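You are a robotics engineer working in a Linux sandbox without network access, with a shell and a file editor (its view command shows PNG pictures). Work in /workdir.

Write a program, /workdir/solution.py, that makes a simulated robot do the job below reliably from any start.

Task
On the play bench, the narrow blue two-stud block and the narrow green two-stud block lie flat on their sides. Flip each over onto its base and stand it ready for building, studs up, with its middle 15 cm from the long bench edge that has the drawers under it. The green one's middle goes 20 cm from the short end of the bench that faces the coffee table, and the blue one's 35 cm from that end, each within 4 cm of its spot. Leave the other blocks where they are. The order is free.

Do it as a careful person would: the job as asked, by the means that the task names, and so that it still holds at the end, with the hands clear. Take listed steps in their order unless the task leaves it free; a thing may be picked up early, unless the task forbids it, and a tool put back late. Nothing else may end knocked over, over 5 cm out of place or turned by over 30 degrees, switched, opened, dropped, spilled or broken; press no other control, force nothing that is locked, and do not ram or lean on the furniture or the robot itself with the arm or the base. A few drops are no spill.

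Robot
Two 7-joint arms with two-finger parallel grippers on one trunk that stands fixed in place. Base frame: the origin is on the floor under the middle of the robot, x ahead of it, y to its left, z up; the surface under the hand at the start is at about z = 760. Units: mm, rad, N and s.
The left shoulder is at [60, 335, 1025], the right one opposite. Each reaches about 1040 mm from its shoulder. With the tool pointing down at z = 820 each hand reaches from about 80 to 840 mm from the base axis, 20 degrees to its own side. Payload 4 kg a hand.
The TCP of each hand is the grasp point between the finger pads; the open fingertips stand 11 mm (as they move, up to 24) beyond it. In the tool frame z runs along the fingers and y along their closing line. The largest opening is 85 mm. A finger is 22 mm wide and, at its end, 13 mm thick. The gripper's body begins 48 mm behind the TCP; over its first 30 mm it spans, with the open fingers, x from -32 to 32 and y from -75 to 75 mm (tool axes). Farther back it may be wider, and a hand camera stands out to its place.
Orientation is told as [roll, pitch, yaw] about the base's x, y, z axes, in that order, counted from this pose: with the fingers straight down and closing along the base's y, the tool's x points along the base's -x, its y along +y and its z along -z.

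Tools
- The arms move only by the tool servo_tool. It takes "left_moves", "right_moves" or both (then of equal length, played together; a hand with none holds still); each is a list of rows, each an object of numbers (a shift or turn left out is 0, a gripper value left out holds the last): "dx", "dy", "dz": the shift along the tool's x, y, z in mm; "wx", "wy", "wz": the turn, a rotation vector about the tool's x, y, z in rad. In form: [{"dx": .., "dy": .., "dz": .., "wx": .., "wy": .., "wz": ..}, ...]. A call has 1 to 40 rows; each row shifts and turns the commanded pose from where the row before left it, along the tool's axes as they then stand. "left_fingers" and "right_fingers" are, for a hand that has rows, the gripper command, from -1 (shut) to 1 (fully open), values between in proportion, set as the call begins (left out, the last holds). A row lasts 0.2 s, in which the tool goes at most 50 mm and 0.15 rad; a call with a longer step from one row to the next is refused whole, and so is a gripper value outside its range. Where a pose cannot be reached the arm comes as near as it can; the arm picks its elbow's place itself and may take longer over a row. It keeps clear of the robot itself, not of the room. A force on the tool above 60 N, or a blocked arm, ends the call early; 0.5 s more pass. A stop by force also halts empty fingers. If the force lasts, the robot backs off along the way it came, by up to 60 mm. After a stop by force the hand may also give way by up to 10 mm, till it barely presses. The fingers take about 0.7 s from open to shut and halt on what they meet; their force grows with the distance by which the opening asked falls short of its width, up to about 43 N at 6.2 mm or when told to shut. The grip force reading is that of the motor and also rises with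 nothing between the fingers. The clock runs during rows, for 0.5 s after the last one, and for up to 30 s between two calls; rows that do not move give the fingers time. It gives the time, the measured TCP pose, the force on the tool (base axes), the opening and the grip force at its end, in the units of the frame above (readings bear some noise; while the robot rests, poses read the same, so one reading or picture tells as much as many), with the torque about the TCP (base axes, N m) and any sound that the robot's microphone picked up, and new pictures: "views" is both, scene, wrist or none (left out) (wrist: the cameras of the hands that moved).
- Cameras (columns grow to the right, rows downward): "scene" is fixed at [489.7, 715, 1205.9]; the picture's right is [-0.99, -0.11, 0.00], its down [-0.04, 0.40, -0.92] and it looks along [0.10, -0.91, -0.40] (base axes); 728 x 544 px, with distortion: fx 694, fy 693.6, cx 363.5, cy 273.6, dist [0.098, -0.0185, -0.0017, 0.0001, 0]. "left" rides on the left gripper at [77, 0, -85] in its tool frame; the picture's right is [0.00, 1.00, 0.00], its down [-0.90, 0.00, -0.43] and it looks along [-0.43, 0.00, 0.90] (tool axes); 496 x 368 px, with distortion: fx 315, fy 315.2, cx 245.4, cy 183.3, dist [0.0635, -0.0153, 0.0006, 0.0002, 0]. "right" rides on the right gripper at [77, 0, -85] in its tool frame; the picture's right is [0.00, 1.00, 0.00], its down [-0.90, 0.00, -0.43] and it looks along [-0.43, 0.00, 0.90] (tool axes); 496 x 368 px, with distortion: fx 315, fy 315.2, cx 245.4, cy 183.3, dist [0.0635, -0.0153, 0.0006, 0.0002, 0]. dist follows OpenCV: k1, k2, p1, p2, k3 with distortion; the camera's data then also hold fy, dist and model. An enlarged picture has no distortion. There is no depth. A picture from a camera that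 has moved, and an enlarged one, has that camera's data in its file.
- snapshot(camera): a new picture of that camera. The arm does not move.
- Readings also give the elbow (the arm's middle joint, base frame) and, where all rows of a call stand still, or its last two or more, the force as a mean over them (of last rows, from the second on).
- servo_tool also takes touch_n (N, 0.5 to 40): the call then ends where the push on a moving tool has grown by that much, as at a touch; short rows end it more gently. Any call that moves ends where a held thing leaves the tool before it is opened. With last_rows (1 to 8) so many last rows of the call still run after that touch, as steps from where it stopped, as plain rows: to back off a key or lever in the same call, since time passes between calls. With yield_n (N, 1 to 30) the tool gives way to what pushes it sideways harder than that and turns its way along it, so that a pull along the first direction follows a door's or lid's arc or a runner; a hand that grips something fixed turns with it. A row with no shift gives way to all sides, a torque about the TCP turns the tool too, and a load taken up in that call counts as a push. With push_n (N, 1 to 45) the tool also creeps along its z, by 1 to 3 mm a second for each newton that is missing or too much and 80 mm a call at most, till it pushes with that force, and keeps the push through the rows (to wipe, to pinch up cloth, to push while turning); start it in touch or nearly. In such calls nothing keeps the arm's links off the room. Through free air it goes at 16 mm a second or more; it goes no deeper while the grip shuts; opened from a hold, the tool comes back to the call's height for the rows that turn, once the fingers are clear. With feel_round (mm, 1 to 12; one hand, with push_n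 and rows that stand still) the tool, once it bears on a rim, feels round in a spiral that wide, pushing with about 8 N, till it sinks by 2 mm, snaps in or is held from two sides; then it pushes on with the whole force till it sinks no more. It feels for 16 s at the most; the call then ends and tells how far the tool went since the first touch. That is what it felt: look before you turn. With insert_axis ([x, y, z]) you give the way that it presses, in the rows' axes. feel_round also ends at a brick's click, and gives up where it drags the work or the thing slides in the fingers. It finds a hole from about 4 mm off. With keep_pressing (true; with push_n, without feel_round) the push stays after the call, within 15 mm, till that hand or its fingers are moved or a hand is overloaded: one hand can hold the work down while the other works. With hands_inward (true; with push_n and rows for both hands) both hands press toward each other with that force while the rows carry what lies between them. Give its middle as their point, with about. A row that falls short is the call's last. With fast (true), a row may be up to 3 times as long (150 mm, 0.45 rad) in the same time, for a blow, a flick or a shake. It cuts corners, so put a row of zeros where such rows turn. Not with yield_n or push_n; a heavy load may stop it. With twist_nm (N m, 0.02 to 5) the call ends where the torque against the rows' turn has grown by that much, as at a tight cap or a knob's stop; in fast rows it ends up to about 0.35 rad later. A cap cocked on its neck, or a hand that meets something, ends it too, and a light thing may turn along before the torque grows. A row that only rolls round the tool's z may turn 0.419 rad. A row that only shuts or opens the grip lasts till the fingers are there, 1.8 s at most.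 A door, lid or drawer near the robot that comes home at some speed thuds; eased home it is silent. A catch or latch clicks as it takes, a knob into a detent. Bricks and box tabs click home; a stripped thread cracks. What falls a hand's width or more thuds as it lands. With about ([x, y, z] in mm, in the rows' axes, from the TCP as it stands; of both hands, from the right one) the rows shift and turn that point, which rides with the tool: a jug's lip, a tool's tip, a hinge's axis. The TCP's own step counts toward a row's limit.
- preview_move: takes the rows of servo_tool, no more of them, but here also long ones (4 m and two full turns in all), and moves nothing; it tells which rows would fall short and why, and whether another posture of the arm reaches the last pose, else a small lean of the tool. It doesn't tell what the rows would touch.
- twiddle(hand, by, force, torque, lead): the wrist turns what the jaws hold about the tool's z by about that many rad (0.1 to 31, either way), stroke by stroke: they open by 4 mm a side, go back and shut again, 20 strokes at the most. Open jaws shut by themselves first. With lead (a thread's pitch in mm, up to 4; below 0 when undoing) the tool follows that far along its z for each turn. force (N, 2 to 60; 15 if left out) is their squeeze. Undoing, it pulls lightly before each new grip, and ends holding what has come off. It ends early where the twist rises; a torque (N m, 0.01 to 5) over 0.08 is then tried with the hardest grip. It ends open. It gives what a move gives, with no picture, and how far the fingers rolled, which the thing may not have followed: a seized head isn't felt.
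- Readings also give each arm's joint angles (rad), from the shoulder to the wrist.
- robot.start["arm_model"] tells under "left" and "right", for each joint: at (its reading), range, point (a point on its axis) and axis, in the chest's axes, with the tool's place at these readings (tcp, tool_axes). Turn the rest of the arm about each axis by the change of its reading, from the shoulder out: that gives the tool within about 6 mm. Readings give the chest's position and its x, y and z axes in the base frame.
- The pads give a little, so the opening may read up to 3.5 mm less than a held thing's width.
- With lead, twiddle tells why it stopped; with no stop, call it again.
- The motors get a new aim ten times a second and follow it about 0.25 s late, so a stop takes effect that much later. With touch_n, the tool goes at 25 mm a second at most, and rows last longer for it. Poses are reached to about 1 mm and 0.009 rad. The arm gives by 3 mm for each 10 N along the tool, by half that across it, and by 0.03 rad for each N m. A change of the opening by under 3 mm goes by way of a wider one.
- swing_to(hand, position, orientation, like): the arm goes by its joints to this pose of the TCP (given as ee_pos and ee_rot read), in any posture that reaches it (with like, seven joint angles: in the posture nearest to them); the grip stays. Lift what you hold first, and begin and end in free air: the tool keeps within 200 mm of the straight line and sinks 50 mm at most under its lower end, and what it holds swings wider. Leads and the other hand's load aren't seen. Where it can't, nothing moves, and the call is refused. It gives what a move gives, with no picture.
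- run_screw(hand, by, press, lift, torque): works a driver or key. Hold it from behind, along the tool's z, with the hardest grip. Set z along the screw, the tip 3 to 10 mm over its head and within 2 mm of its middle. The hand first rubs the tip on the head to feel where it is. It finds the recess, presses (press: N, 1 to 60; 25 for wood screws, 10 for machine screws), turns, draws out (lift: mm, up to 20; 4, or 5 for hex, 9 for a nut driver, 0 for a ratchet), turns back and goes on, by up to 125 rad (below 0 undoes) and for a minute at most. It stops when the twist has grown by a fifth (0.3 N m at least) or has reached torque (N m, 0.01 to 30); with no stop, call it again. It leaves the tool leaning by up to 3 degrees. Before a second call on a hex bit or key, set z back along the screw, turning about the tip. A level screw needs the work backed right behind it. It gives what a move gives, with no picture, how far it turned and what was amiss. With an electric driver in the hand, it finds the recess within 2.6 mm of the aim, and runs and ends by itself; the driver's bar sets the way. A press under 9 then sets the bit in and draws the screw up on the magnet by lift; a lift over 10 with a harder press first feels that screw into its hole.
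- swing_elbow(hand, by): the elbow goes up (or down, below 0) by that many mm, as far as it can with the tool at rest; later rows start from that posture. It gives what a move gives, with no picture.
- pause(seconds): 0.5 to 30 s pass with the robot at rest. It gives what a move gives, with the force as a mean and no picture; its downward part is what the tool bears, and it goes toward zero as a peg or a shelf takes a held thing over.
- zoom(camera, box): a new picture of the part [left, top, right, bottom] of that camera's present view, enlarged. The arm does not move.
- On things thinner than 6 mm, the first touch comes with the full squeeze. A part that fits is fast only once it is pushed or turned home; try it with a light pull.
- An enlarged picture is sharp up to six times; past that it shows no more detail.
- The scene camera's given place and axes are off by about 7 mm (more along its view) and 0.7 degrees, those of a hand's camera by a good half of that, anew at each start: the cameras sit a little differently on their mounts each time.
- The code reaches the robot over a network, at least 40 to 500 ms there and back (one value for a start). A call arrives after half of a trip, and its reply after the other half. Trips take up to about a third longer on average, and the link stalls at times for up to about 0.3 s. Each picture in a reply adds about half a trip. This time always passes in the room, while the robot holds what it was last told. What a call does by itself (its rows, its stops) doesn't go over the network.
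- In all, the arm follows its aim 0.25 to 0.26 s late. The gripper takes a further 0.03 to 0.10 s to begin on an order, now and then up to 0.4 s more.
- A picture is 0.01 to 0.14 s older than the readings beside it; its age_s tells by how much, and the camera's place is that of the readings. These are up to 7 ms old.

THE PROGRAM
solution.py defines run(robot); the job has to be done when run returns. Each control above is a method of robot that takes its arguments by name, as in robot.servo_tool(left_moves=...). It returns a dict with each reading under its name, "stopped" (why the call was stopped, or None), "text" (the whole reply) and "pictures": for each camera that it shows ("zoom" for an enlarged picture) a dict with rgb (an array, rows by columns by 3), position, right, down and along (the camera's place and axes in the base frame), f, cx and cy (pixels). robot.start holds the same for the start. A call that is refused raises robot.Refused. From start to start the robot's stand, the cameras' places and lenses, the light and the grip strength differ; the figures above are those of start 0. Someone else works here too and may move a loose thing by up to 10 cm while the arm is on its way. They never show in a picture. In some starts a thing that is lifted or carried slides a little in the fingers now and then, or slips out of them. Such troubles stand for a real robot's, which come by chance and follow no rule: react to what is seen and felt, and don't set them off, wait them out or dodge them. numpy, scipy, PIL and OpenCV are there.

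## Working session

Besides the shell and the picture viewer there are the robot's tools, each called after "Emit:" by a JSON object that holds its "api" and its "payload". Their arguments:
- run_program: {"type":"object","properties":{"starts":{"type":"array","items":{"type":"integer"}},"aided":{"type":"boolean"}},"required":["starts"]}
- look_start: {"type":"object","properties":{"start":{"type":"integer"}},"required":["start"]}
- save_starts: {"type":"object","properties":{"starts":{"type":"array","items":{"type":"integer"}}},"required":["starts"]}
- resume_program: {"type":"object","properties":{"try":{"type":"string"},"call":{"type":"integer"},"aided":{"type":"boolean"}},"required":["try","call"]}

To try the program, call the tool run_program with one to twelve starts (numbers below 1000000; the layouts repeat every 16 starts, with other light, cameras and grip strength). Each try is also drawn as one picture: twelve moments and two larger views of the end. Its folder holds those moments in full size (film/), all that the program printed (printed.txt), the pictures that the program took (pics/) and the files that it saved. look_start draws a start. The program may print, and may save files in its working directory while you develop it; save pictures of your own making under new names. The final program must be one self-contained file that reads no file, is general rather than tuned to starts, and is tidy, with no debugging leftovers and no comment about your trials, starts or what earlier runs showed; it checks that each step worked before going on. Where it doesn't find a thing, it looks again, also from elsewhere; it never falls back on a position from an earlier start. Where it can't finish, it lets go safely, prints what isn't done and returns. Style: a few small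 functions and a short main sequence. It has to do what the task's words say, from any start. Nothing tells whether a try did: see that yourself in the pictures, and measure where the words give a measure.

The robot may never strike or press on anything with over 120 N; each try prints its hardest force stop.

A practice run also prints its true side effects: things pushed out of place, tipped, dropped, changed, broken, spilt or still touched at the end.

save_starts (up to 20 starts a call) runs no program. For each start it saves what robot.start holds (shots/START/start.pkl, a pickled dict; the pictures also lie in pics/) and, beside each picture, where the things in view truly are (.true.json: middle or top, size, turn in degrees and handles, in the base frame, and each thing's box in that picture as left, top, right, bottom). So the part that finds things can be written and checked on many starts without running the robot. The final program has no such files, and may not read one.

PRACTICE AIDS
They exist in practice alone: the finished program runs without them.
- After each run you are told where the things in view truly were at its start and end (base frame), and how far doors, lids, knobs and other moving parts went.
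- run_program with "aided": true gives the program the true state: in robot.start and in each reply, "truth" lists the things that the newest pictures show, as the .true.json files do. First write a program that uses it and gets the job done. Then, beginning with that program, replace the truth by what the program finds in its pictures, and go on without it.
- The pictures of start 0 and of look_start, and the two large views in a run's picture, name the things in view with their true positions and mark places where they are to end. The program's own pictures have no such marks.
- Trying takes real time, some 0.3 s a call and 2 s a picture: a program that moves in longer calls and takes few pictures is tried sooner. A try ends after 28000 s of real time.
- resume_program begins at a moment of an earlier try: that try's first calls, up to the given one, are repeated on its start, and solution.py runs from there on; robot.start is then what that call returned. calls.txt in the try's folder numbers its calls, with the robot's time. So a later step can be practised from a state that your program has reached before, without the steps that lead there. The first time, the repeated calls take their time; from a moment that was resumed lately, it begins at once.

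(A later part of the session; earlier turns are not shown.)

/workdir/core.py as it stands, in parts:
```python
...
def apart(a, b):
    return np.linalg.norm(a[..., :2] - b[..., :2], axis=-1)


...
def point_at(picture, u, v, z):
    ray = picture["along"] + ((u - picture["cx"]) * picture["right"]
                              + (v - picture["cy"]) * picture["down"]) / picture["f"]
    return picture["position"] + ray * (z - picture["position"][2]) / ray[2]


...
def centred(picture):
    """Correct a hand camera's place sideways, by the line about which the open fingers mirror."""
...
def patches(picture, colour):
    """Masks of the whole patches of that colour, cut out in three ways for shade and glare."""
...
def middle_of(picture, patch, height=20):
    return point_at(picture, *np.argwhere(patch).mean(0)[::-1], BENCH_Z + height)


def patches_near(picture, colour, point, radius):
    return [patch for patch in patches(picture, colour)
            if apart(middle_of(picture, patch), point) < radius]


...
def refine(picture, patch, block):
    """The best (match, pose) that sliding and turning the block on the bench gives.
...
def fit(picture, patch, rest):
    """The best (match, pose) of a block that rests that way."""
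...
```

View /workdir/sheet.png

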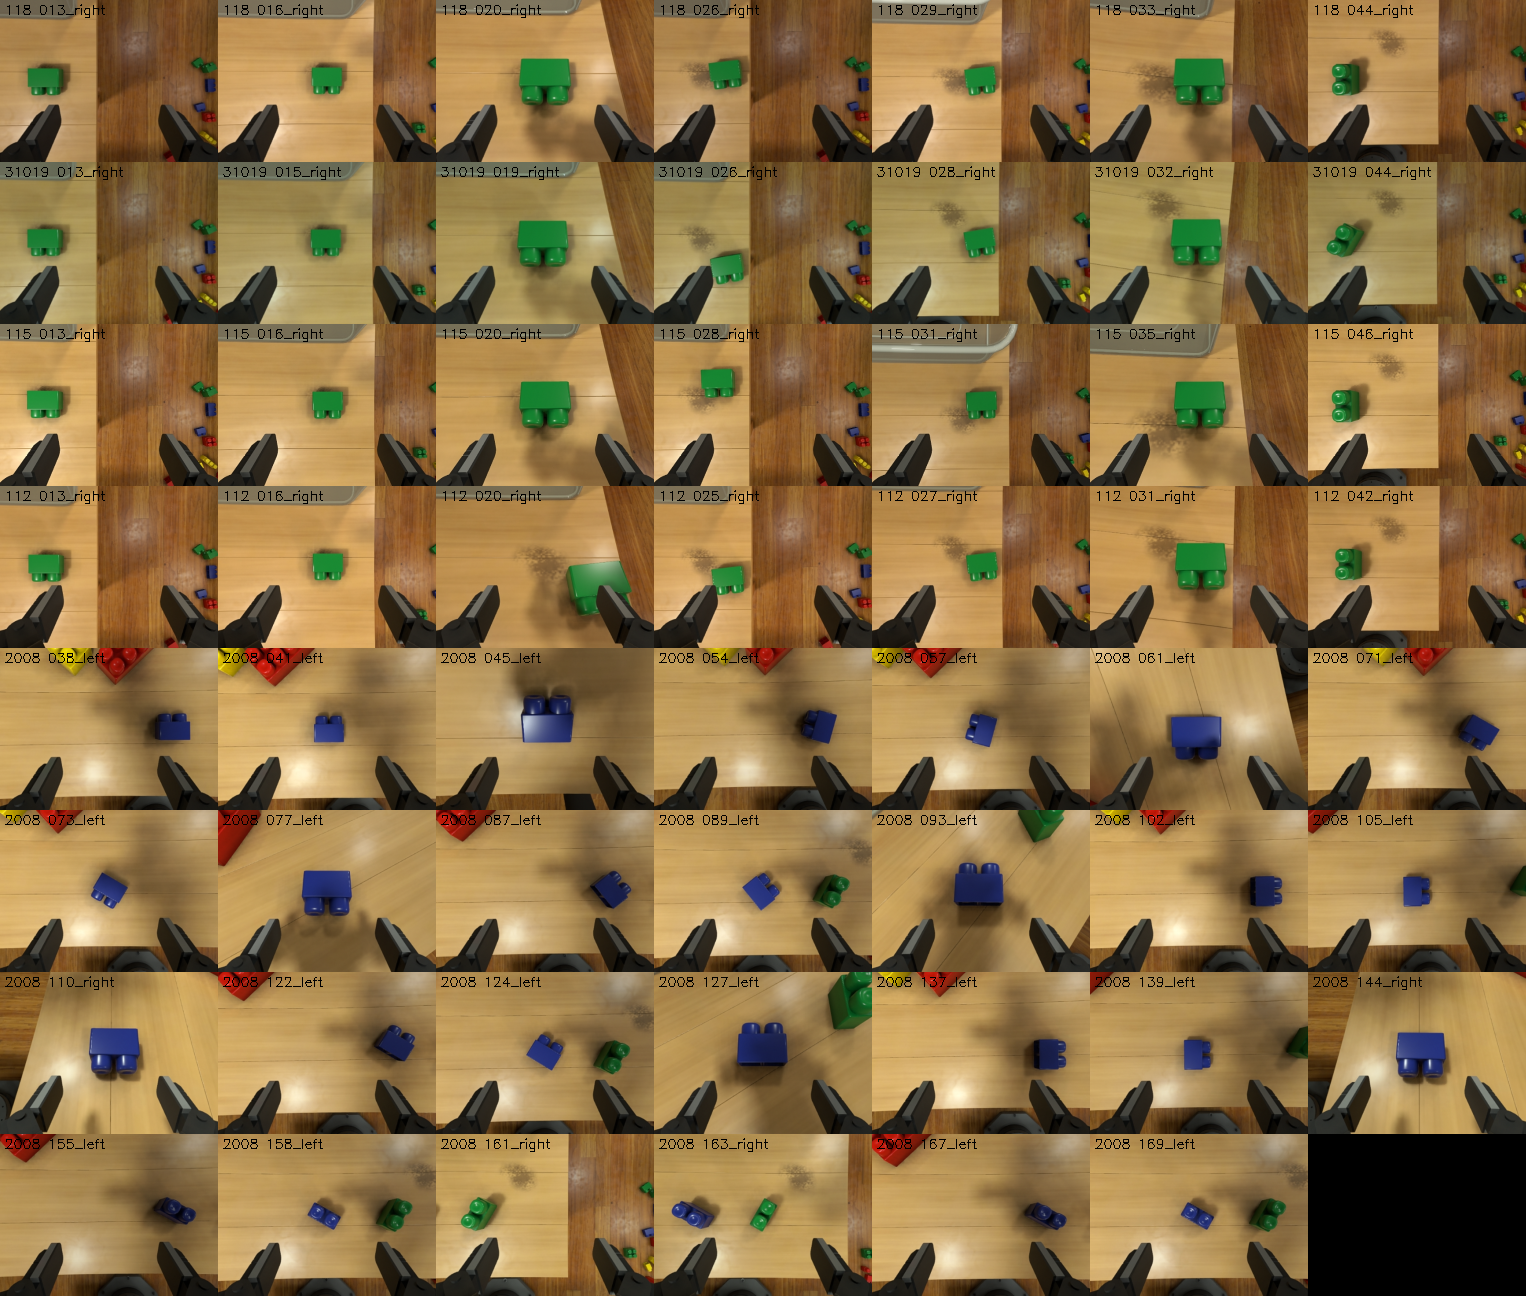

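Emit:
{"api": "run_program", "payload": {"starts": [470001,470002,470003,470004,470005,470006,470007,470008,470009,470010,470011,470012]}}

```text
start 470001: the program ran to its end; ended at 191 s after 65 calls; force stops 0; side effects: none; picture: runs/018_start470001/film.png
truly, at the start (base frame, mm): two-stud block middle [714.0, 160.0, 776.0], turned -90.0 degrees; two-stud block middle [776.0, -290.0, 776.0], turned -90.0 degrees
truly, at the end (base frame, mm): two-stud block middle [702.0, -53.0, 789.0], turned -120.0 degrees; two-stud block middle [702.0, -202.0, 789.0], turned 150.0 degrees; square block middle [882.0, 384.0, 789.0], turned -42.0 degrees
The green block stands on its spot.
The blue block stands on its spot.

start 470002: the program ran to its end; ended at 192 s after 65 calls; force stops 0; side effects: none; picture: runs/018_start470002/film.png
truly, at the start (base frame, mm): two-stud block middle [714.0, 210.0, 776.0], turned -90.0 degrees; two-stud block middle [776.0, -240.0, 776.0], turned -90.0 degrees
truly, at the end (base frame, mm): two-stud block middle [701.0, 1.0, 789.0], turned -150.0 degrees; two-stud block middle [700.0, -148.0, 789.0], turned 150.0 degrees; eight-stud block middle [883.0, 310.0, 789.0], turned -47.0 degrees
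The green block stands on its spot.
The blue block stands on its spot.

start 470003: the program ran to its end; ended at 175 s after 66 calls; force stops 0; side effects: none; picture: runs/018_start470003/film.png
truly, at the start (base frame, mm): two-stud block middle [664.0, 210.0, 776.0], turned -90.0 degrees; two-stud block middle [726.0, -240.0, 776.0], turned -90.0 degrees; eight-stud block middle [833.0, 310.0, 789.0], turned -47.0 degrees
truly, at the end (base frame, mm): two-stud block middle [648.0, 1.0, 789.0], turned 180.0 degrees; two-stud block middle [647.0, -150.0, 789.0], turned -180.0 degrees; eight-stud block middle [833.0, 310.0, 789.0], turned -47.0 degrees; square block middle [832.0, 434.0, 789.0], turned -42.0 degrees
The green block stands on its spot.
The blue block stands on its spot.

start 470004: the program ran to its end; ended at 181 s after 65 calls; force stops 0; side effects: none; picture: runs/018_start470004/film.png
truly, at the start (base frame, mm): two-stud block middle [714.0, 160.0, 776.0], turned -90.0 degrees; two-stud block middle [776.0, -290.0, 776.0], turned -90.0 degrees; eight-stud block middle [883.0, 260.0, 789.0], turned -47.0 degrees
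truly, at the end (base frame, mm): two-stud block middle [706.0, -50.0, 789.0], turned -120.0 degrees; two-stud block middle [708.0, -199.0, 789.0], turned 150.0 degrees; square block middle [882.0, 384.0, 789.0], turned -42.0 degrees
truly, parts that move: right bench drawer slides from 0 (shut) to 360 (open) mm: 0 at the start, 0 to 0 on the way, 0 at the end
The green block stands on its spot.
The blue block stands on its spot.

start 470005: the program ran to its end; ended at 185 s after 66 calls; force stops 0; side effects: none; picture: runs/018_start470005/film.png
truly, at the start (base frame, mm): two-stud block middle [714.0, 210.0, 776.0], turned -90.0 degrees; two-stud block middle [776.0, -240.0, 776.0], turned -90.0 degrees
truly, at the end (base frame, mm): two-stud block middle [702.0, 3.0, 789.0], turned -150.0 degrees; two-stud block middle [703.0, -147.0, 789.0], turned 150.0 degrees; eight-stud block middle [883.0, 310.0, 789.0], turned -47.0 degrees
The green block stands on its spot.
The blue block stands on its spot.

start 470006: the program ran to its end; ended at 188 s after 66 calls; force stops 0; side effects: none; picture: runs/018_start470006/film.png
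truly, at the start (base frame, mm): two-stud block middle [664.0, 210.0, 776.0], turned -90.0 degrees; two-stud block middle [726.0, -240.0, 776.0], turned -90.0 degrees; eight-stud block middle [833.0, 310.0, 789.0], turned -47.0 degrees
truly, at the end (base frame, mm): two-stud block middle [657.0, 0.0, 789.0], turned 180.0 degrees; two-stud block middle [657.0, -149.0, 789.0], turned -180.0 degrees; eight-stud block middle [833.0, 310.0, 789.0], turned -47.0 degrees
The green block stands on its spot.
The blue block stands on its spot.

start 470007: the program ran to its end; ended at 190 s after 65 calls; force stops 0; side effects: none; picture: runs/018_start470007/film.png
truly, at the start (base frame, mm): two-stud block middle [714.0, 160.0, 776.0], turned -90.0 degrees; two-stud block middle [776.0, -290.0, 776.0], turned -90.0 degrees
truly, at the end (base frame, mm): two-stud block middle [697.0, -50.0, 789.0], turned -120.0 degrees; two-stud block middle [702.0, -202.0, 789.0], turned 150.0 degrees; square block middle [882.0, 384.0, 789.0], turned -42.0 degrees
The green block stands on its spot.
The blue block stands on its spot.

start 470008: the program ran to its end; ended at 207 s after 77 calls; force stops 0; side effects: none; picture: runs/018_start470008/film.png
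truly, at the start (base frame, mm): two-stud block middle [714.0, 210.0, 776.0], turned -90.0 degrees; two-stud block middle [776.0, -240.0, 776.0], turned -90.0 degrees; eight-stud block middle [883.0, 310.0, 789.0], turned -47.0 degrees
truly, at the end (base frame, mm): two-stud block middle [705.0, 0.0, 789.0], turned -150.0 degrees; two-stud block middle [704.0, -148.0, 789.0], turned 150.0 degrees; eight-stud block middle [883.0, 310.0, 789.0], turned -47.0 degrees
The green block stands on its spot.
The blue block stands on its spot.

start 470009: the program ran to its end; ended at 293 s after 108 calls; force stops 0; side effects: none; picture: runs/018_start470009/film.png
truly, at the start (base frame, mm): two-stud block middle [664.0, 210.0, 776.0], turned -90.0 degrees; two-stud block middle [726.0, -240.0, 776.0], turned -90.0 degrees
truly, at the end (base frame, mm): two-stud block middle [648.0, 0.0, 789.0], turned -120.0 degrees; two-stud block middle [649.0, -151.0, 789.0], turned 180.0 degrees; eight-stud block middle [833.0, 310.0, 789.0], turned -47.0 degrees; square block middle [832.0, 434.0, 789.0], turned -42.0 degrees
truly, parts that move: right bench drawer slides from 0 (shut) to 360 (open) mm: 0 at the start, 0 to 0 on the way, 0 at the end
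The green block stands on its spot.
The blue block stands on its spot.

start 470010: the program ran to its end; ended at 182 s after 65 calls; force stops 0; side effects: none; picture: runs/018_start470010/film.png
truly, at the start (base frame, mm): two-stud block middle [714.0, 160.0, 776.0], turned -90.0 degrees; two-stud block middle [776.0, -290.0, 776.0], turned -90.0 degrees; eight-stud block middle [883.0, 260.0, 789.0], turned -47.0 degrees
truly, at the end (base frame, mm): two-stud block middle [700.0, -55.0, 789.0], turned -120.0 degrees; two-stud block middle [699.0, -205.0, 789.0], turned 150.0 degrees; square block middle [882.0, 384.0, 789.0], turned -42.0 degrees
The green block stands on its spot.
The blue block stands on its spot.

start 470011: the program ran to its end; ended at 218 s after 76 calls; force stops 0; side effects: none; picture: runs/018_start470011/film.png
truly, at the start (base frame, mm): two-stud block middle [714.0, 210.0, 776.0], turned -90.0 degrees; two-stud block middle [776.0, -240.0, 776.0], turned -90.0 degrees
truly, at the end (base frame, mm): two-stud block middle [699.0, -2.0, 789.0], turned -150.0 degrees; two-stud block middle [700.0, -150.0, 789.0], turned 150.0 degrees; eight-stud block middle [883.0, 310.0, 789.0], turned -47.0 degrees
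The green block stands on its spot.
The blue block stands on its spot.

start 470012: the program ran to its end; ended at 177 s after 65 calls; force stops 0; side effects: none; picture: runs/018_start470012/film.png
truly, at the start (base frame, mm): two-stud block middle [714.0, 160.0, 776.0], turned -90.0 degrees; two-stud block middle [776.0, -290.0, 776.0], turned -90.0 degrees
truly, at the end (base frame, mm): two-stud block middle [704.0, -45.0, 789.0], turned -120.0 degrees; two-stud block middle [703.0, -194.0, 789.0], turned 150.0 degrees; square block middle [882.0, 384.0, 789.0], turned -42.0 degrees
The green block stands on its spot.
The blue block stands on its spot.
```

Emit:
{"api": "run_program", "payload": {"starts": [858013,858014,858015,858016,858017,858018,858019,858020,858021,858022,858023,858024]}}

```text
start 858013: the program ran to its end; ended at 197 s after 75 calls; force stops 0; side effects: none; picture: runs/019_start858013/film.png
truly, at the start (base frame, mm): two-stud block middle [714.0, 210.0, 776.0], turned -90.0 degrees; two-stud block middle [776.0, -240.0, 776.0], turned -90.0 degrees
truly, at the end (base frame, mm): two-stud block middle [705.0, 1.0, 789.0], turned -150.0 degrees; two-stud block middle [702.0, -149.0, 789.0], turned 150.0 degrees; eight-stud block middle [883.0, 310.0, 789.0], turned -47.0 degrees
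The green block stands on its spot.
The blue block stands on its spot.

start 858014: the program ran to its end; ended at 193 s after 66 calls; force stops 0; side effects: none; picture: runs/019_start858014/film.png
truly, at the start (base frame, mm): two-stud block middle [714.0, 210.0, 776.0], turned -90.0 degrees; two-stud block middle [776.0, -240.0, 776.0], turned -90.0 degrees
truly, at the end (base frame, mm): two-stud block middle [701.0, 9.0, 789.0], turned -151.0 degrees; two-stud block middle [699.0, -157.0, 789.0], turned 150.0 degrees; eight-stud block middle [883.0, 310.0, 789.0], turned -47.0 degrees
The green block stands on its spot.
The blue block stands on its spot.

start 858015: the program ran to its end; ended at 243 s after 89 calls; force stops 0; side effects: none; picture: runs/019_start858015/film.png
truly, at the start (base frame, mm): two-stud block middle [714.0, 210.0, 776.0], turned -90.0 degrees; two-stud block middle [776.0, -240.0, 776.0], turned -90.0 degrees
truly, at the end (base frame, mm): two-stud block middle [694.0, -2.0, 789.0], turned -120.0 degrees; two-stud block middle [696.0, -152.0, 789.0], turned 150.0 degrees; eight-stud block middle [883.0, 310.0, 789.0], turned -47.0 degrees
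The green block stands on its spot.
The blue block stands on its spot.

start 858016: the program ran to its end; ended at 320 s after 122 calls; force stops 0; side effects: none; picture: runs/019_start858016/film.png
truly, at the start (base frame, mm): two-stud block middle [664.0, 210.0, 776.0], turned -90.0 degrees; two-stud block middle [726.0, -240.0, 776.0], turned -90.0 degrees; eight-stud block middle [833.0, 310.0, 789.0], turned -47.0 degrees
truly, at the end (base frame, mm): two-stud block middle [655.0, -4.0, 789.0], turned -120.0 degrees; two-stud block middle [651.0, -152.0, 789.0], turned 30.0 degrees; eight-stud block middle [833.0, 310.0, 789.0], turned -47.0 degrees; square block middle [832.0, 434.0, 789.0], turned -42.0 degrees
truly, parts that move: right bench drawer slides from 0 (shut) to 360 (open) mm: 0 at the start, 0 to 0 on the way, 0 at the end; middle bench drawer slides from 0 (shut) to 360 (open) mm: 0 at the start, 0 to 0 on the way, 0 at the end
The green block stands on its spot.
The blue block stands on its spot.

start 858017: the program ran to its end; ended at 187 s after 65 calls; force stops 0; side effects: none; picture: runs/019_start858017/film.png
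truly, at the start (base frame, mm): two-stud block middle [714.0, 160.0, 776.0], turned -90.0 degrees; two-stud block middle [776.0, -290.0, 776.0], turned -90.0 degrees
truly, at the end (base frame, mm): two-stud block middle [700.0, -49.0, 789.0], turned -120.0 degrees; two-stud block middle [701.0, -197.0, 789.0], turned 150.0 degrees; square block middle [882.0, 384.0, 789.0], turned -42.0 degrees
The green block stands on its spot.
The blue block stands on its spot.

start 858018: the program ran to its end; ended at 179 s after 65 calls; force stops 0; side effects: none; picture: runs/019_start858018/film.png
truly, at the start (base frame, mm): two-stud block middle [714.0, 210.0, 776.0], turned -90.0 degrees; two-stud block middle [776.0, -240.0, 776.0], turned -90.0 degrees; eight-stud block middle [883.0, 310.0, 789.0], turned -47.0 degrees
truly, at the end (base frame, mm): two-stud block middle [698.0, -3.0, 789.0], turned -150.0 degrees; two-stud block middle [699.0, -152.0, 789.0], turned 150.0 degrees; eight-stud block middle [883.0, 310.0, 789.0], turned -47.0 degrees
The green block stands on its spot.
The blue block stands on its spot.

start 858019: the program ran to its end; ended at 192 s after 66 calls; force stops 0; side effects: none; picture: runs/019_start858019/film.png
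truly, at the start (base frame, mm): two-stud block middle [664.0, 210.0, 776.0], turned -90.0 degrees; two-stud block middle [726.0, -240.0, 776.0], turned -90.0 degrees; eight-stud block middle [833.0, 310.0, 789.0], turned -47.0 degrees; right bench drawer middle [723.0, 25.0, 632.0], slid to 0.0 (shut 0.0, open 360.0)
truly, at the end (base frame, mm): two-stud block middle [649.0, 0.0, 789.0], turned -180.0 degrees; two-stud block middle [649.0, -151.0, 789.0], turned 180.0 degrees; eight-stud block middle [833.0, 310.0, 789.0], turned -47.0 degrees; square block middle [832.0, 434.0, 789.0], turned -42.0 degrees
truly, parts that move: right bench drawer slides from 0 (shut) to 360 (open) mm: 0 at the start, 0 to 0 on the way, 0 at the end; middle bench drawer slides from 0 (shut) to 360 (open) mm: 0 at the start, 0 to 0 on the way, 0 at the end
The green block stands on its spot.
The blue block stands on its spot.

start 858020: the program ran to its end; ended at 185 s after 65 calls; force stops 0; side effects: none; picture: runs/019_start858020/film.png
truly, at the start (base frame, mm): two-stud block middle [714.0, 160.0, 776.0], turned -90.0 degrees; two-stud block middle [776.0, -290.0, 776.0], turned -90.0 degrees
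truly, at the end (base frame, mm): two-stud block middle [701.0, -49.0, 789.0], turned -120.0 degrees; two-stud block middle [698.0, -200.0, 789.0], turned 150.0 degrees; square block middle [882.0, 384.0, 789.0], turned -42.0 degrees
The green block stands on its spot.
The blue block stands on its spot.

start 858021: the program ran to its end; ended at 191 s after 66 calls; force stops 0; side effects: none; picture: runs/019_start858021/film.png
truly, at the start (base frame, mm): two-stud block middle [714.0, 210.0, 776.0], turned -90.0 degrees; two-stud block middle [776.0, -240.0, 776.0], turned -90.0 degrees
truly, at the end (base frame, mm): two-stud block middle [698.0, 0.0, 789.0], turned -150.0 degrees; two-stud block middle [697.0, -149.0, 789.0], turned 150.0 degrees; eight-stud block middle [883.0, 310.0, 789.0], turned -47.0 degrees
The green block stands on its spot.
The blue block stands on its spot.

start 858022: the program ran to its end; ended at 190 s after 65 calls; force stops 0; side effects: none; picture: runs/019_start858022/film.png
truly, at the start (base frame, mm): two-stud block middle [664.0, 210.0, 776.0], turned -90.0 degrees; two-stud block middle [726.0, -240.0, 776.0], turned -90.0 degrees
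truly, at the end (base frame, mm): two-stud block middle [650.0, -5.0, 789.0], turned 180.0 degrees; two-stud block middle [649.0, -154.0, 789.0], turned -180.0 degrees; eight-stud block middle [833.0, 310.0, 789.0], turned -47.0 degrees
truly, parts that move: right bench drawer slides from 0 (shut) to 360 (open) mm: 0 at the start, 0 to 0 on the way, 0 at the end
The green block stands on its spot.
The blue block stands on its spot.

start 858023: the program ran to its end; ended at 189 s after 65 calls; force stops 0; side effects: none; picture: runs/019_start858023/film.png
truly, at the start (base frame, mm): two-stud block middle [714.0, 160.0, 776.0], turned -90.0 degrees; two-stud block middle [776.0, -290.0, 776.0], turned -90.0 degrees
truly, at the end (base frame, mm): two-stud block middle [700.0, -51.0, 789.0], turned -120.0 degrees; two-stud block middle [701.0, -200.0, 789.0], turned 150.0 degrees; square block middle [882.0, 384.0, 789.0], turned -42.0 degrees
The green block stands on its spot.
The blue block stands on its spot.

start 858024: the program ran to its end; ended at 182 s after 66 calls; force stops 0; side effects: none; picture: runs/019_start858024/film.png
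truly, at the start (base frame, mm): two-stud block middle [714.0, 210.0, 776.0], turned -90.0 degrees; two-stud block middle [776.0, -240.0, 776.0], turned -90.0 degrees
truly, at the end (base frame, mm): two-stud block middle [701.0, 3.0, 789.0], turned -150.0 degrees; two-stud block middle [697.0, -155.0, 789.0], turned 150.0 degrees; eight-stud block middle [883.0, 310.0, 789.0], turned -47.0 degrees
The green block stands on its spot.
The blue block stands on its spot.
```

Emit:
{"api": "run_program", "payload": {"starts": [6425,6426,6427,6428,6429,6430,6431,6432,6433,6434,6435,6436]}}

```text
start 6425: the program ran to its end; ended at 187 s after 66 calls; force stops 0; side effects: none; picture: runs/020_start6425/film.png
truly, at the start (base frame, mm): two-stud block middle [664.0, 210.0, 776.0], turned -90.0 degrees; two-stud block middle [726.0, -240.0, 776.0], turned -90.0 degrees; eight-stud block middle [833.0, 310.0, 789.0], turned -47.0 degrees; right bench drawer middle [723.0, 25.0, 632.0], slid to 0.0 (shut 0.0, open 360.0)
truly, at the end (base frame, mm): two-stud block middle [652.0, -1.0, 789.0], turned 179.0 degrees; two-stud block middle [651.0, -153.0, 789.0], turned -180.0 degrees; eight-stud block middle [833.0, 310.0, 789.0], turned -47.0 degrees; square block middle [832.0, 434.0, 789.0], turned -42.0 degrees
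truly, parts that move: right bench drawer slides from 0 (shut) to 360 (open) mm: 0 at the start, 0 to 0 on the way, 0 at the end; middle bench drawer slides from 0 (shut) to 360 (open) mm: 0 at the start, 0 to 0 on the way, 0 at the end
The green block stands on its spot.
The blue block stands on its spot.

start 6426: the program ran to its end; ended at 197 s after 65 calls; force stops 0; side effects: none; picture: runs/020_start6426/film.png
truly, at the start (base frame, mm): two-stud block middle [714.0, 160.0, 776.0], turned -90.0 degrees; two-stud block middle [776.0, -290.0, 776.0], turned -90.0 degrees; eight-stud block middle [883.0, 260.0, 789.0], turned -47.0 degrees; right bench drawer middle [773.0, -25.0, 632.0], slid to 0.0 (shut 0.0, open 360.0)
truly, at the end (base frame, mm): two-stud block middle [701.0, -50.0, 789.0], turned -120.0 degrees; two-stud block middle [703.0, -198.0, 789.0], turned 150.0 degrees; square block middle [882.0, 384.0, 789.0], turned -42.0 degrees
truly, parts that move: right bench drawer slides from 0 (shut) to 360 (open) mm: 0 at the start, 0 to 0 on the way, 0 at the end
The green block stands on its spot.
The blue block stands on its spot.

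start 6427: the program ran to its end; ended at 207 s after 77 calls; force stops 0; side effects: none; picture: runs/020_start6427/film.png
truly, at the start (base frame, mm): two-stud block middle [714.0, 210.0, 776.0], turned -90.0 degrees; two-stud block middle [776.0, -240.0, 776.0], turned -90.0 degrees
truly, at the end (base frame, mm): two-stud block middle [706.0, 4.0, 789.0], turned -150.0 degrees; two-stud block middle [706.0, -145.0, 789.0], turned 150.0 degrees; eight-stud block middle [883.0, 310.0, 789.0], turned -47.0 degrees
The green block stands on its spot.
The blue block stands on its spot.

start 6428: the program ran to its end; ended at 197 s after 65 calls; force stops 0; side effects: none; picture: runs/020_start6428/film.png
truly, at the start (base frame, mm): two-stud block middle [714.0, 160.0, 776.0], turned -90.0 degrees; two-stud block middle [776.0, -290.0, 776.0], turned -90.0 degrees
truly, at the end (base frame, mm): two-stud block middle [701.0, -52.0, 789.0], turned -120.0 degrees; two-stud block middle [702.0, -202.0, 789.0], turned 150.0 degrees; square block middle [882.0, 384.0, 789.0], turned -42.0 degrees
truly, parts that move: right bench drawer slides from 0 (shut) to 360 (open) mm: 0 at the start, 0 to 0 on the way, 0 at the end; middle bench drawer slides from 0 (shut) to 360 (open) mm: 0 at the start, 0 to 0 on the way, 0 at the end
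The green block stands on its spot.
The blue block stands on its spot.

start 6429: the program ran to its end; ended at 216 s after 80 calls; force stops 0; side effects: none; picture: runs/020_start6429/film.png
truly, at the start (base frame, mm): two-stud block middle [714.0, 210.0, 776.0], turned -90.0 degrees; two-stud block middle [776.0, -240.0, 776.0], turned -90.0 degrees
truly, at the end (base frame, mm): two-stud block middle [702.0, 0.0, 789.0], turned -150.0 degrees; two-stud block middle [698.0, -149.0, 789.0], turned 150.0 degrees; eight-stud block middle [883.0, 310.0, 789.0], turned -47.0 degrees
The green block stands on its spot.
The blue block stands on its spot.

start 6430: the program ran to its end; ended at 268 s after 104 calls; force stops 0; side effects: none; picture: runs/020_start6430/film.png
truly, at the start (base frame, mm): two-stud block middle [714.0, 210.0, 776.0], turned -90.0 degrees; two-stud block middle [776.0, -240.0, 776.0], turned -90.0 degrees
truly, at the end (base frame, mm): two-stud block middle [697.0, 12.0, 789.0], turned -153.0 degrees; two-stud block middle [702.0, -146.0, 789.0], turned 30.0 degrees; eight-stud block middle [883.0, 310.0, 789.0], turned -47.0 degrees
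The green block stands on its spot.
The blue block stands on its spot.

start 6431: the program ran to its end; ended at 195 s after 65 calls; force stops 0; side effects: none; picture: runs/020_start6431/film.png
truly, at the start (base frame, mm): two-stud block middle [714.0, 210.0, 776.0], turned -90.0 degrees; two-stud block middle [776.0, -240.0, 776.0], turned -90.0 degrees
truly, at the end (base frame, mm): two-stud block middle [702.0, -1.0, 789.0], turned -150.0 degrees; two-stud block middle [701.0, -151.0, 789.0], turned 150.0 degrees; eight-stud block middle [883.0, 310.0, 789.0], turned -47.0 degrees
truly, parts that move: right bench drawer slides from 0 (shut) to 360 (open) mm: 0 at the start, 0 to 0 on the way, 0 at the end; middle bench drawer slides from 0 (shut) to 360 (open) mm: 0 at the start, 0 to 0 on the way, 0 at the end
The green block stands on its spot.
The blue block stands on its spot.

start 6432: the program ran to its end; ended at 208 s after 77 calls; force stops 0; side effects: none; picture: runs/020_start6432/film.png
truly, at the start (base frame, mm): two-stud block middle [664.0, 210.0, 776.0], turned -90.0 degrees; two-stud block middle [726.0, -240.0, 776.0], turned -90.0 degrees; eight-stud block middle [833.0, 310.0, 789.0], turned -47.0 degrees
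truly, at the end (base frame, mm): two-stud block middle [649.0, 5.0, 789.0], turned 180.0 degrees; two-stud block middle [647.0, -152.0, 789.0], turned -179.0 degrees; eight-stud block middle [833.0, 310.0, 789.0], turned -47.0 degrees; square block middle [832.0, 434.0, 789.0], turned -42.0 degrees
The green block stands on its spot.
The blue block stands on its spot.

start 6433: the program ran to its end; ended at 220 s after 74 calls; force stops 0; side effects: none; picture: runs/020_start6433/film.png
truly, at the start (base frame, mm): two-stud block middle [714.0, 160.0, 776.0], turned -90.0 degrees; two-stud block middle [776.0, -290.0, 776.0], turned -90.0 degrees; eight-stud block middle [883.0, 260.0, 789.0], turned -47.0 degrees
truly, at the end (base frame, mm): two-stud block middle [704.0, -48.0, 789.0], turned -120.0 degrees; two-stud block middle [702.0, -197.0, 789.0], turned 150.0 degrees; square block middle [882.0, 384.0, 789.0], turned -42.0 degrees
The green block stands on its spot.
The blue block stands on its spot.

start 6434: the program ran to its end; ended at 276 s after 106 calls; force stops 0; side effects: none; picture: runs/020_start6434/film.png
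truly, at the start (base frame, mm): two-stud block middle [714.0, 210.0, 776.0], turned -90.0 degrees; two-stud block middle [776.0, -240.0, 776.0], turned -90.0 degrees
truly, at the end (base frame, mm): two-stud block middle [697.0, 0.0, 789.0], turned -120.0 degrees; two-stud block middle [698.0, -150.0, 789.0], turned 150.0 degrees; eight-stud block middle [883.0, 310.0, 789.0], turned -47.0 degrees
The green block stands on its spot.
The blue block stands on its spot.

start 6435: the program ran to its end; ended at 248 s after 101 calls; force stops 0; side effects: none; picture: runs/020_start6435/film.png
truly, at the start (base frame, mm): two-stud block middle [664.0, 210.0, 776.0], turned -90.0 degrees; two-stud block middle [726.0, -240.0, 776.0], turned -90.0 degrees
truly, at the end (base frame, mm): two-stud block middle [644.0, 0.0, 789.0], turned -120.0 degrees; two-stud block middle [648.0, -151.0, 789.0], turned 180.0 degrees; eight-stud block middle [833.0, 310.0, 789.0], turned -47.0 degrees
The green block stands on its spot.
The blue block stands on its spot.

start 6436: the program ran to its end; ended at 212 s after 74 calls; force stops 0; side effects: none; picture: runs/020_start6436/film.png
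truly, at the start (base frame, mm): two-stud block middle [714.0, 160.0, 776.0], turned -90.0 degrees; two-stud block middle [776.0, -290.0, 776.0], turned -90.0 degrees; eight-stud block middle [883.0, 260.0, 789.0], turned -47.0 degrees
truly, at the end (base frame, mm): two-stud block middle [698.0, -49.0, 789.0], turned -120.0 degrees; two-stud block middle [700.0, -198.0, 789.0], turned 150.0 degrees; square block middle [882.0, 384.0, 789.0], turned -42.0 degrees
The green block stands on its spot.
The blue block stands on its spot.
```

```bash
cd /workdir && python audit.py 018 019 020
```

```text
018_start470001 65 ok ok ok
018_start470002 65 ok ok ok
018_start470003 66 ok ok ok
018_start470004 65 ok ok ok
018_start470005 66 ok ok ok
018_start470006 66 ok ok ok
018_start470007 65 ok ok ok
018_start470008 77 ok empty ok ok
018_start470009 108 empty ok ok ok SLIP ok
018_start470010 65 ok ok ok
018_start470011 76 empty ok ok ok
018_start470012 65 ok ok ok
019_start858013 75 gone ok ok ok
019_start858014 66 ok ok ok
019_start858015 89 ok empty ok ok
019_start858016 122 ok ok ok ok gone ok ok
019_start858017 65 ok ok ok
019_start858018 65 ok ok ok
019_start858019 66 ok ok ok
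019_start858020 65 ok ok ok
019_start858021 66 ok ok ok
019_start858022 65 ok ok ok
019_start858023 65 ok ok ok
019_start858024 66 ok ok ok
020_start6425 66 ok ok ok
020_start6426 65 ok ok ok
020_start6427 77 ok empty ok ok
020_start6428 65 ok ok ok
020_start6429 80 gone ok ok ok
020_start6430 104 gone ok ok ok ok ok
020_start6431 65 ok ok ok
020_start6432 77 ok SLIP SLIP ok
020_start6433 74 gone ok ok ok
020_start6434 106 ok SLIP ok ok ok ok
020_start6435 101 SLIP ok touch ok ok
020_start6436 74 gone ok ok ok
```

View /workdir/sheet.png

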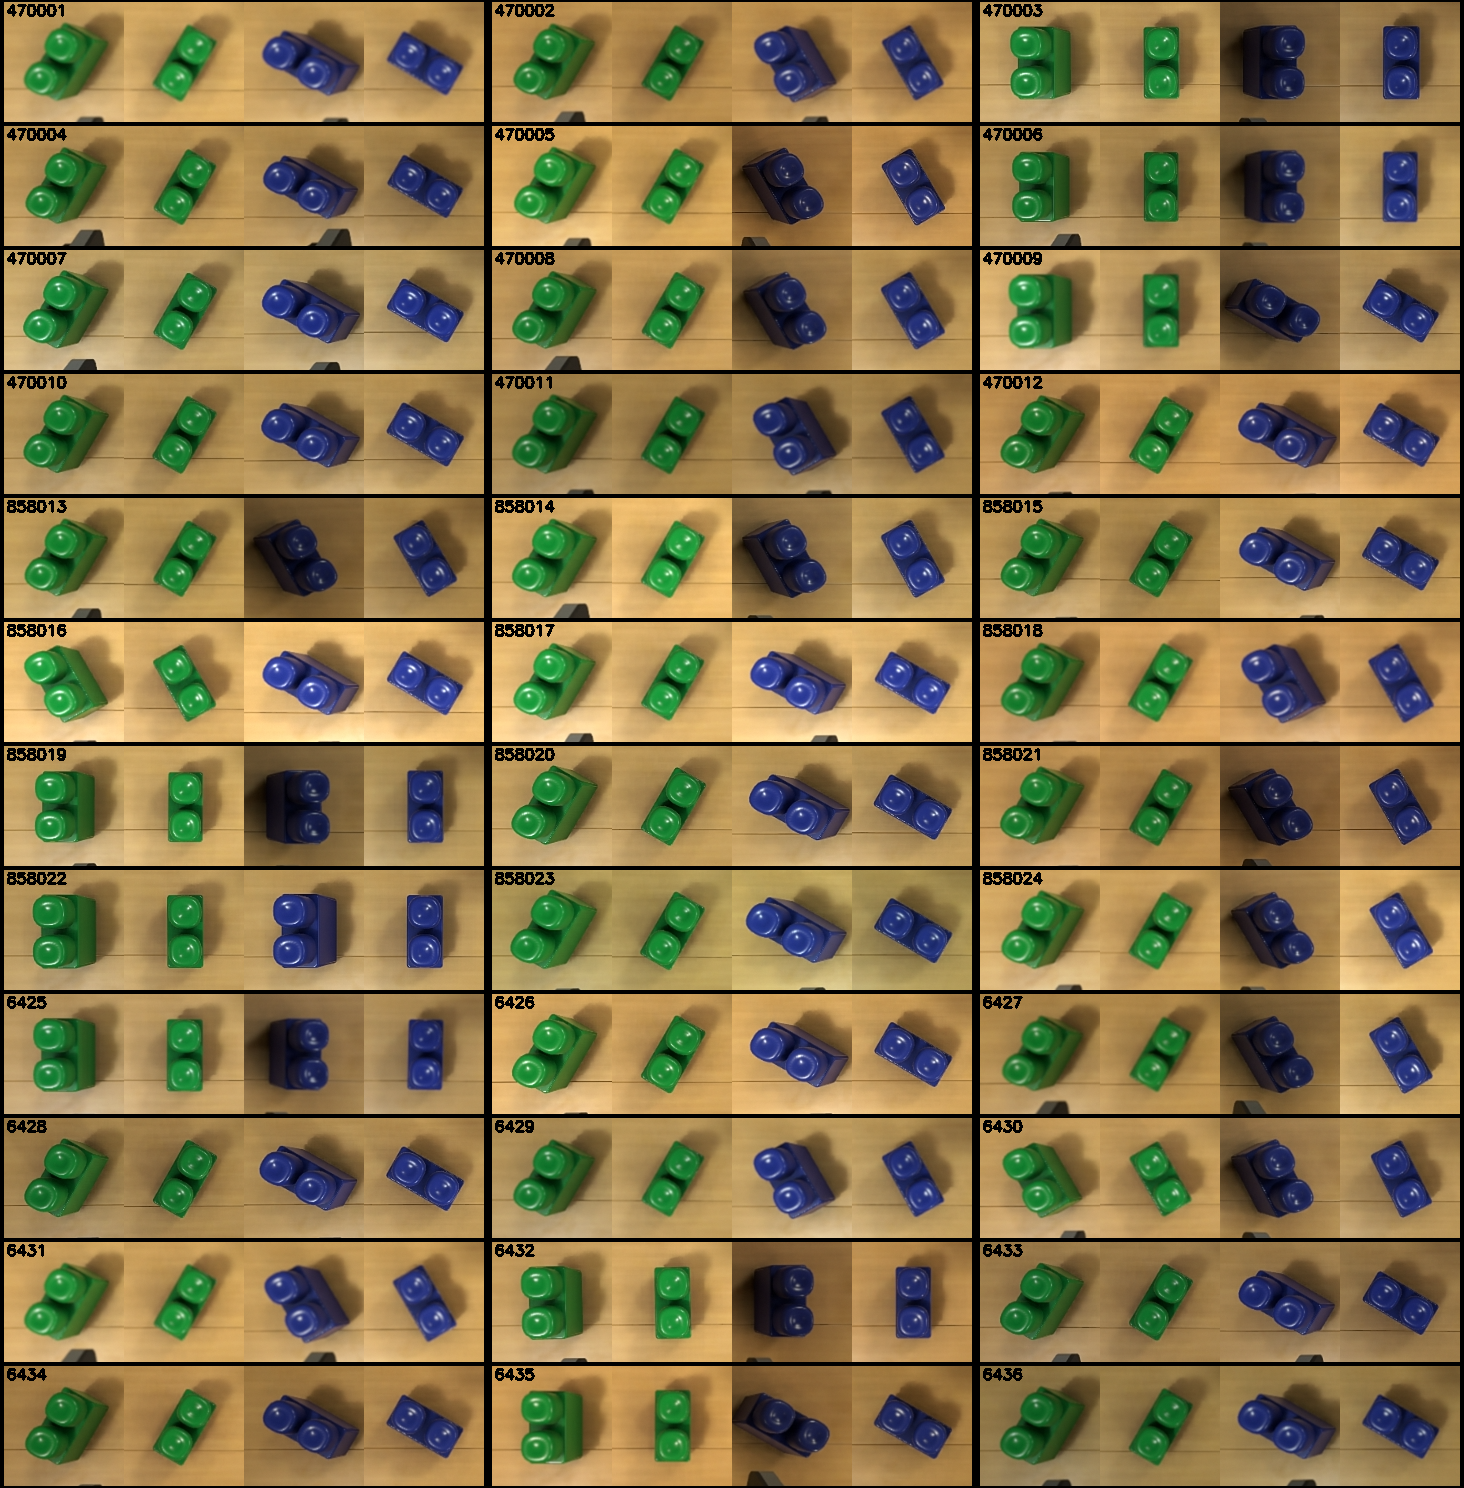

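```bash
cd /workdir && cat > audit2.py <<'E'
import sys,glob,json,cv2,numpy as np,core
from multiprocessing import Pool
def load(f):
    p={k:(np.array(v) if isinstance(v,list) else v) for k,v in json.load(open(f[:-4]+'.json')).items()}
    p['rgb']=cv2.imread(f)[...,::-1].copy(); return p
def state(f,col):
    p=load(f); c=core.point_at(p,p['cx'],p['cy'],760)
    found=core.patches_near(p,col,c,60)
    if not found: return None
    s,b,r=max(((*core.fit(p,m,r),r) for m in found for r in ('base','side','end')),key=lambda t:t[0])
    return (r,b) if s>.86 else None
def one(d):
    c=[l.split()[-1] for l in open(d+'/calls.txt') if l.strip()]
    fs=[f for f in sorted(glob.glob(d+'/pics/*.png')) if '/000_' not in f]
    snaps=[i for i,k in enumerate(c) if k=='snapshot']; assert len(snaps)==len(fs)
    F=dict(zip(snaps,fs)); out=[]
    for i,k in enumerate(c):
        if k=='preview_move' and c[i+1]=='servo_tool':
            j=c.index('snapshot',i+3); seg=c[i+3:j]
            ev={3:'gone',4:'touch',5:'empty',6:'SLIP',7:'ok'}[seg.count('servo_tool')-seg.count('swing_to')]
            prev=max(s for s in snaps if s<i)
            col,a=next((col,a) for col in ('green','blue') if (a:=state(F[prev],col)))
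            b=next(b for s in snaps if s>j and (b:=state(F[s],col)))
            lean=np.degrees(np.arccos(-(load(F[i+2])['along']*.9028+load(F[i+2])['down']*-.43)[2]))
            flip=a[0]=='side' and abs(lean-50)<3
            out.append((ev,col,a[0],b[0],int(core.apart(a[1],b[1])),flip))
    return d,out
if __name__=='__main__':
    ds=sorted(sum((glob.glob(f'runs/{r}_*') for r in '015 016 017 018 019 020'.split()),[]))
    R=Pool(4).map(one,ds); n=dict(slip=0,abort=0,topple=0,touch=0,clean=0); N=0
    for d,o in R:
        sl=[e for e in o if e[0]=='SLIP']; ab=[e for e in o if e[0] in('gone','touch','empty')]; tp=[e for e in o if e[0]=='ok' and e[5] and e[3]!='base']
        n['slip']+=bool(sl); n['abort']+=bool(ab); n['topple']+=bool(tp); n['touch']+=any(e[0]=='touch' for e in o); n['clean']+=not(sl or ab or tp); N+=len(sl)
        if sl or ab or tp: print(d[5:],'slips',len(sl),'| aborted',[(e[0],e[1],e[4]) for e in ab],'| toppled',len(tp))
    print(len(R),n,'slips in all',N)
E
timeout 570 python audit2.py; cmp core.py solution.py && cmp solution.py runs/020_start6436/solution.py && echo same; grep -nE 'open\(|truth|pickle|import ' solution.py
```

```text
015_start112 slips 0 | aborted [('gone', 'green', 69)] | toppled 0
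015_start113 slips 0 | aborted [('gone', 'green', 66)] | toppled 0
015_start115 slips 0 | aborted [('empty', 'green', 64)] | toppled 0
015_start116 slips 1 | aborted [] | toppled 0
015_start117 slips 1 | aborted [] | toppled 0
015_start118 slips 0 | aborted [('touch', 'green', 61)] | toppled 0
015_start120 slips 1 | aborted [('gone', 'green', 69)] | toppled 0
015_start121 slips 0 | aborted [('gone', 'green', 97)] | toppled 0
015_start123 slips 3 | aborted [('gone', 'green', 97)] | toppled 0
016_start2001 slips 2 | aborted [] | toppled 0
016_start2002 slips 0 | aborted [('gone', 'green', 74)] | toppled 0
016_start2007 slips 1 | aborted [] | toppled 0
016_start2008 slips 1 | aborted [] | toppled 2
016_start2009 slips 0 | aborted [('gone', 'green', 59)] | toppled 0
016_start2011 slips 2 | aborted [('gone', 'green', 75)] | toppled 0
017_start31014 slips 0 | aborted [('gone', 'green', 79)] | toppled 0
017_start31016 slips 1 | aborted [('gone', 'green', 88)] | toppled 0
017_start31017 slips 0 | aborted [('gone', 'green', 69)] | toppled 0
017_start31018 slips 2 | aborted [('gone', 'green', 96)] | toppled 0
017_start31019 slips 0 | aborted [('touch', 'green', 85)] | toppled 0
017_start31022 slips 3 | aborted [('gone', 'green', 56)] | toppled 0
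017_start31023 slips 1 | aborted [] | toppled 0
018_start470008 slips 0 | aborted [('empty', 'blue', 94)] | toppled 0
018_start470009 slips 1 | aborted [('empty', 'green', 92)] | toppled 1
018_start470011 slips 0 | aborted [('empty', 'green', 82)] | toppled 0
019_start858013 slips 0 | aborted [('gone', 'green', 67)] | toppled 0
019_start858015 slips 0 | aborted [('empty', 'blue', 95)] | toppled 0
019_start858016 slips 0 | aborted [('gone', 'blue', 3)] | toppled 2
020_start6427 slips 0 | aborted [('empty', 'blue', 61)] | toppled 0
020_start6429 slips 0 | aborted [('gone', 'green', 69)] | toppled 0
020_start6430 slips 0 | aborted [('gone', 'green', 72)] | toppled 1
020_start6432 slips 2 | aborted [] | toppled 0
020_start6433 slips 0 | aborted [('gone', 'green', 70)] | toppled 0
020_start6434 slips 1 | aborted [] | toppled 1
020_start6435 slips 1 | aborted [('touch', 'blue', 62)] | toppled 0
020_start6436 slips 0 | aborted [('gone', 'green', 56)] | toppled 0
72 {'slip': 16, 'abort': 28, 'topple': 5, 'touch': 3, 'clean': 36} slips in all 24
same
6:from itertools import product
8:import cv2
9:import numpy as np
10:from scipy.optimize import minimize
11:from scipy.spatial.transform import Rotation/workdir/audit2.py:24: RuntimeWarning: invalid value encountered in arccos
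  lean=np.degrees(np.arccos(-(load(F[i+2])['along']*.9028+load(F[i+2])['down']*-.43)[2]))
/workdir/audit2.py:24: RuntimeWarning: invalid value encountered in arccos
  lean=np.degrees(np.arccos(-(load(F[i+2])['along']*.9028+load(F[i+2])['down']*-.43)[2]))
/workdir/audit2.py:24: RuntimeWarning: invalid value encountered in arccos
  lean=np.degrees(np.arccos(-(load(F[i+2])['along']*.9028+load(F[i+2])['down']*-.43)[2]))
/workdir/audit2.py:24: RuntimeWarning: invalid value encountered in arccos
  lean=np.degrees(np.arccos(-(load(F[i+2])['along']*.9028+load(F[i+2])['down']*-.43)[2]))
```

```bash
cd /workdir && python - <<'E'
import glob,cv2,numpy as np,core
from audit2 import load,state
d='runs/019_start858016'
c=[l.split()[-1] for l in open(d+'/calls.txt') if l.strip()]
fs=[f for f in sorted(glob.glob(d+'/pics/*.png')) if '/000_' not in f]
snaps=[i for i,k in enumerate(c) if k=='snapshot']; F=dict(zip(snaps,fs))
pv=[i for i,k in enumerate(c) if k=='preview_move' and c[i+1]=='servo_tool']
ims=[]
for i in pv[3:6]:
    prev=max(s for s in snaps if s<i); a=state(F[prev],'blue'); p=core.centred(load(F[i+2]))
    print(F[prev],a and (a[0],a[1].round(2)),F[i+2])
    for f in (F[prev],F[i+2]):
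        im=cv2.imread(f); q=load(f)
        for m,col in zip(core.patches(q,'blue'),((0,0,255),(0,255,255),(255,255,255))*3):
            cv2.drawContours(im,cv2.findContours(m,0,1)[0],-1,col,1)
        ims.append(im)
    if a:
        for m in core.patches(p,'blue'): print('   ',m.sum(),core.apart(core.middle_of(p,m),a[1]).round(),core.refine(p,m,a[1]))
cv2.imwrite('sheet.png',np.vstack([np.hstack(ims[0::2]),np.hstack(ims[1::2])]))
E
```

```text
runs/019_start858016/pics/080_left.png ('side', array([633.58, 211.33, 776.5 ,   1.57,   1.57,   0.  ])) runs/019_start858016/pics/084_left.png
    11587 3.0 (np.float64(0.943405634505111), array([636.07596019, 214.60476141, 776.5       ,   1.57757613,
         1.57079633,   0.        ]))
    12477 4.0 (np.float64(0.9753807306872879), array([636.10854572, 215.38121631, 776.5       ,   1.56736098,
         1.57079633,   0.        ]))
    12625 4.0 (np.float64(0.9833477338779357), array([636.28740563, 215.26011121, 776.5       ,   1.57029458,
         1.57079633,   0.        ]))
runs/019_start858016/pics/096_left.png ('side', array([654.75, -41.36, 776.5 ,   4.63,   1.57,   0.  ])) runs/019_start858016/pics/100_left.png
    5593 8.0 (np.float64(0.5488818523649317), array([656.9310536 , -46.385037  , 776.5       ,   4.64815269,
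         1.57079633,   0.        ]))
    14816 19.0 (np.float64(0.698723518011094), array([655.995531  , -46.52451563, 776.5       ,   4.62776546,
         1.57079633,   0.        ]))
runs/019_start858016/pics/109_right.png ('side', array([657.1 , -38.18, 776.5 ,   4.63,   1.57,   0.  ])) runs/019_start858016/pics/114_left.png
    11507 3.0 (np.float64(0.9742386761067986), array([657.35131328, -37.54777145, 776.5       ,   4.63539649,
         1.57079633,   0.        ]))
    11930 3.0 (np.float64(0.9800432396474306), array([657.31446971, -37.30675249, 776.5       ,   4.63192438,
         1.57079633,   0.        ]))
    11996 3.0 (np.float64(0.9821058735813106), array([657.30740535, -37.61709463, 776.5       ,   4.63246846,
         1.57079633,   0.        ]))
```

View /workdir/sheet.png

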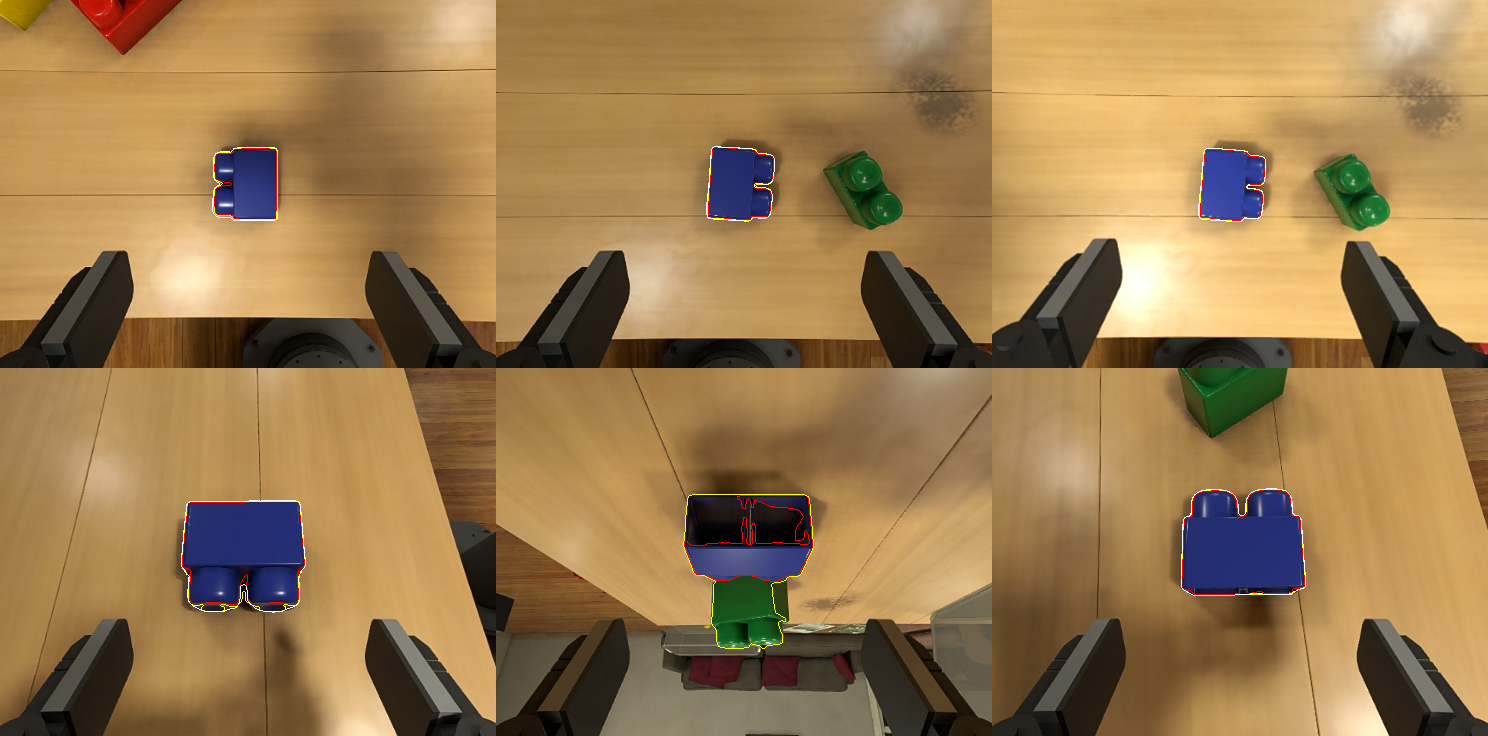

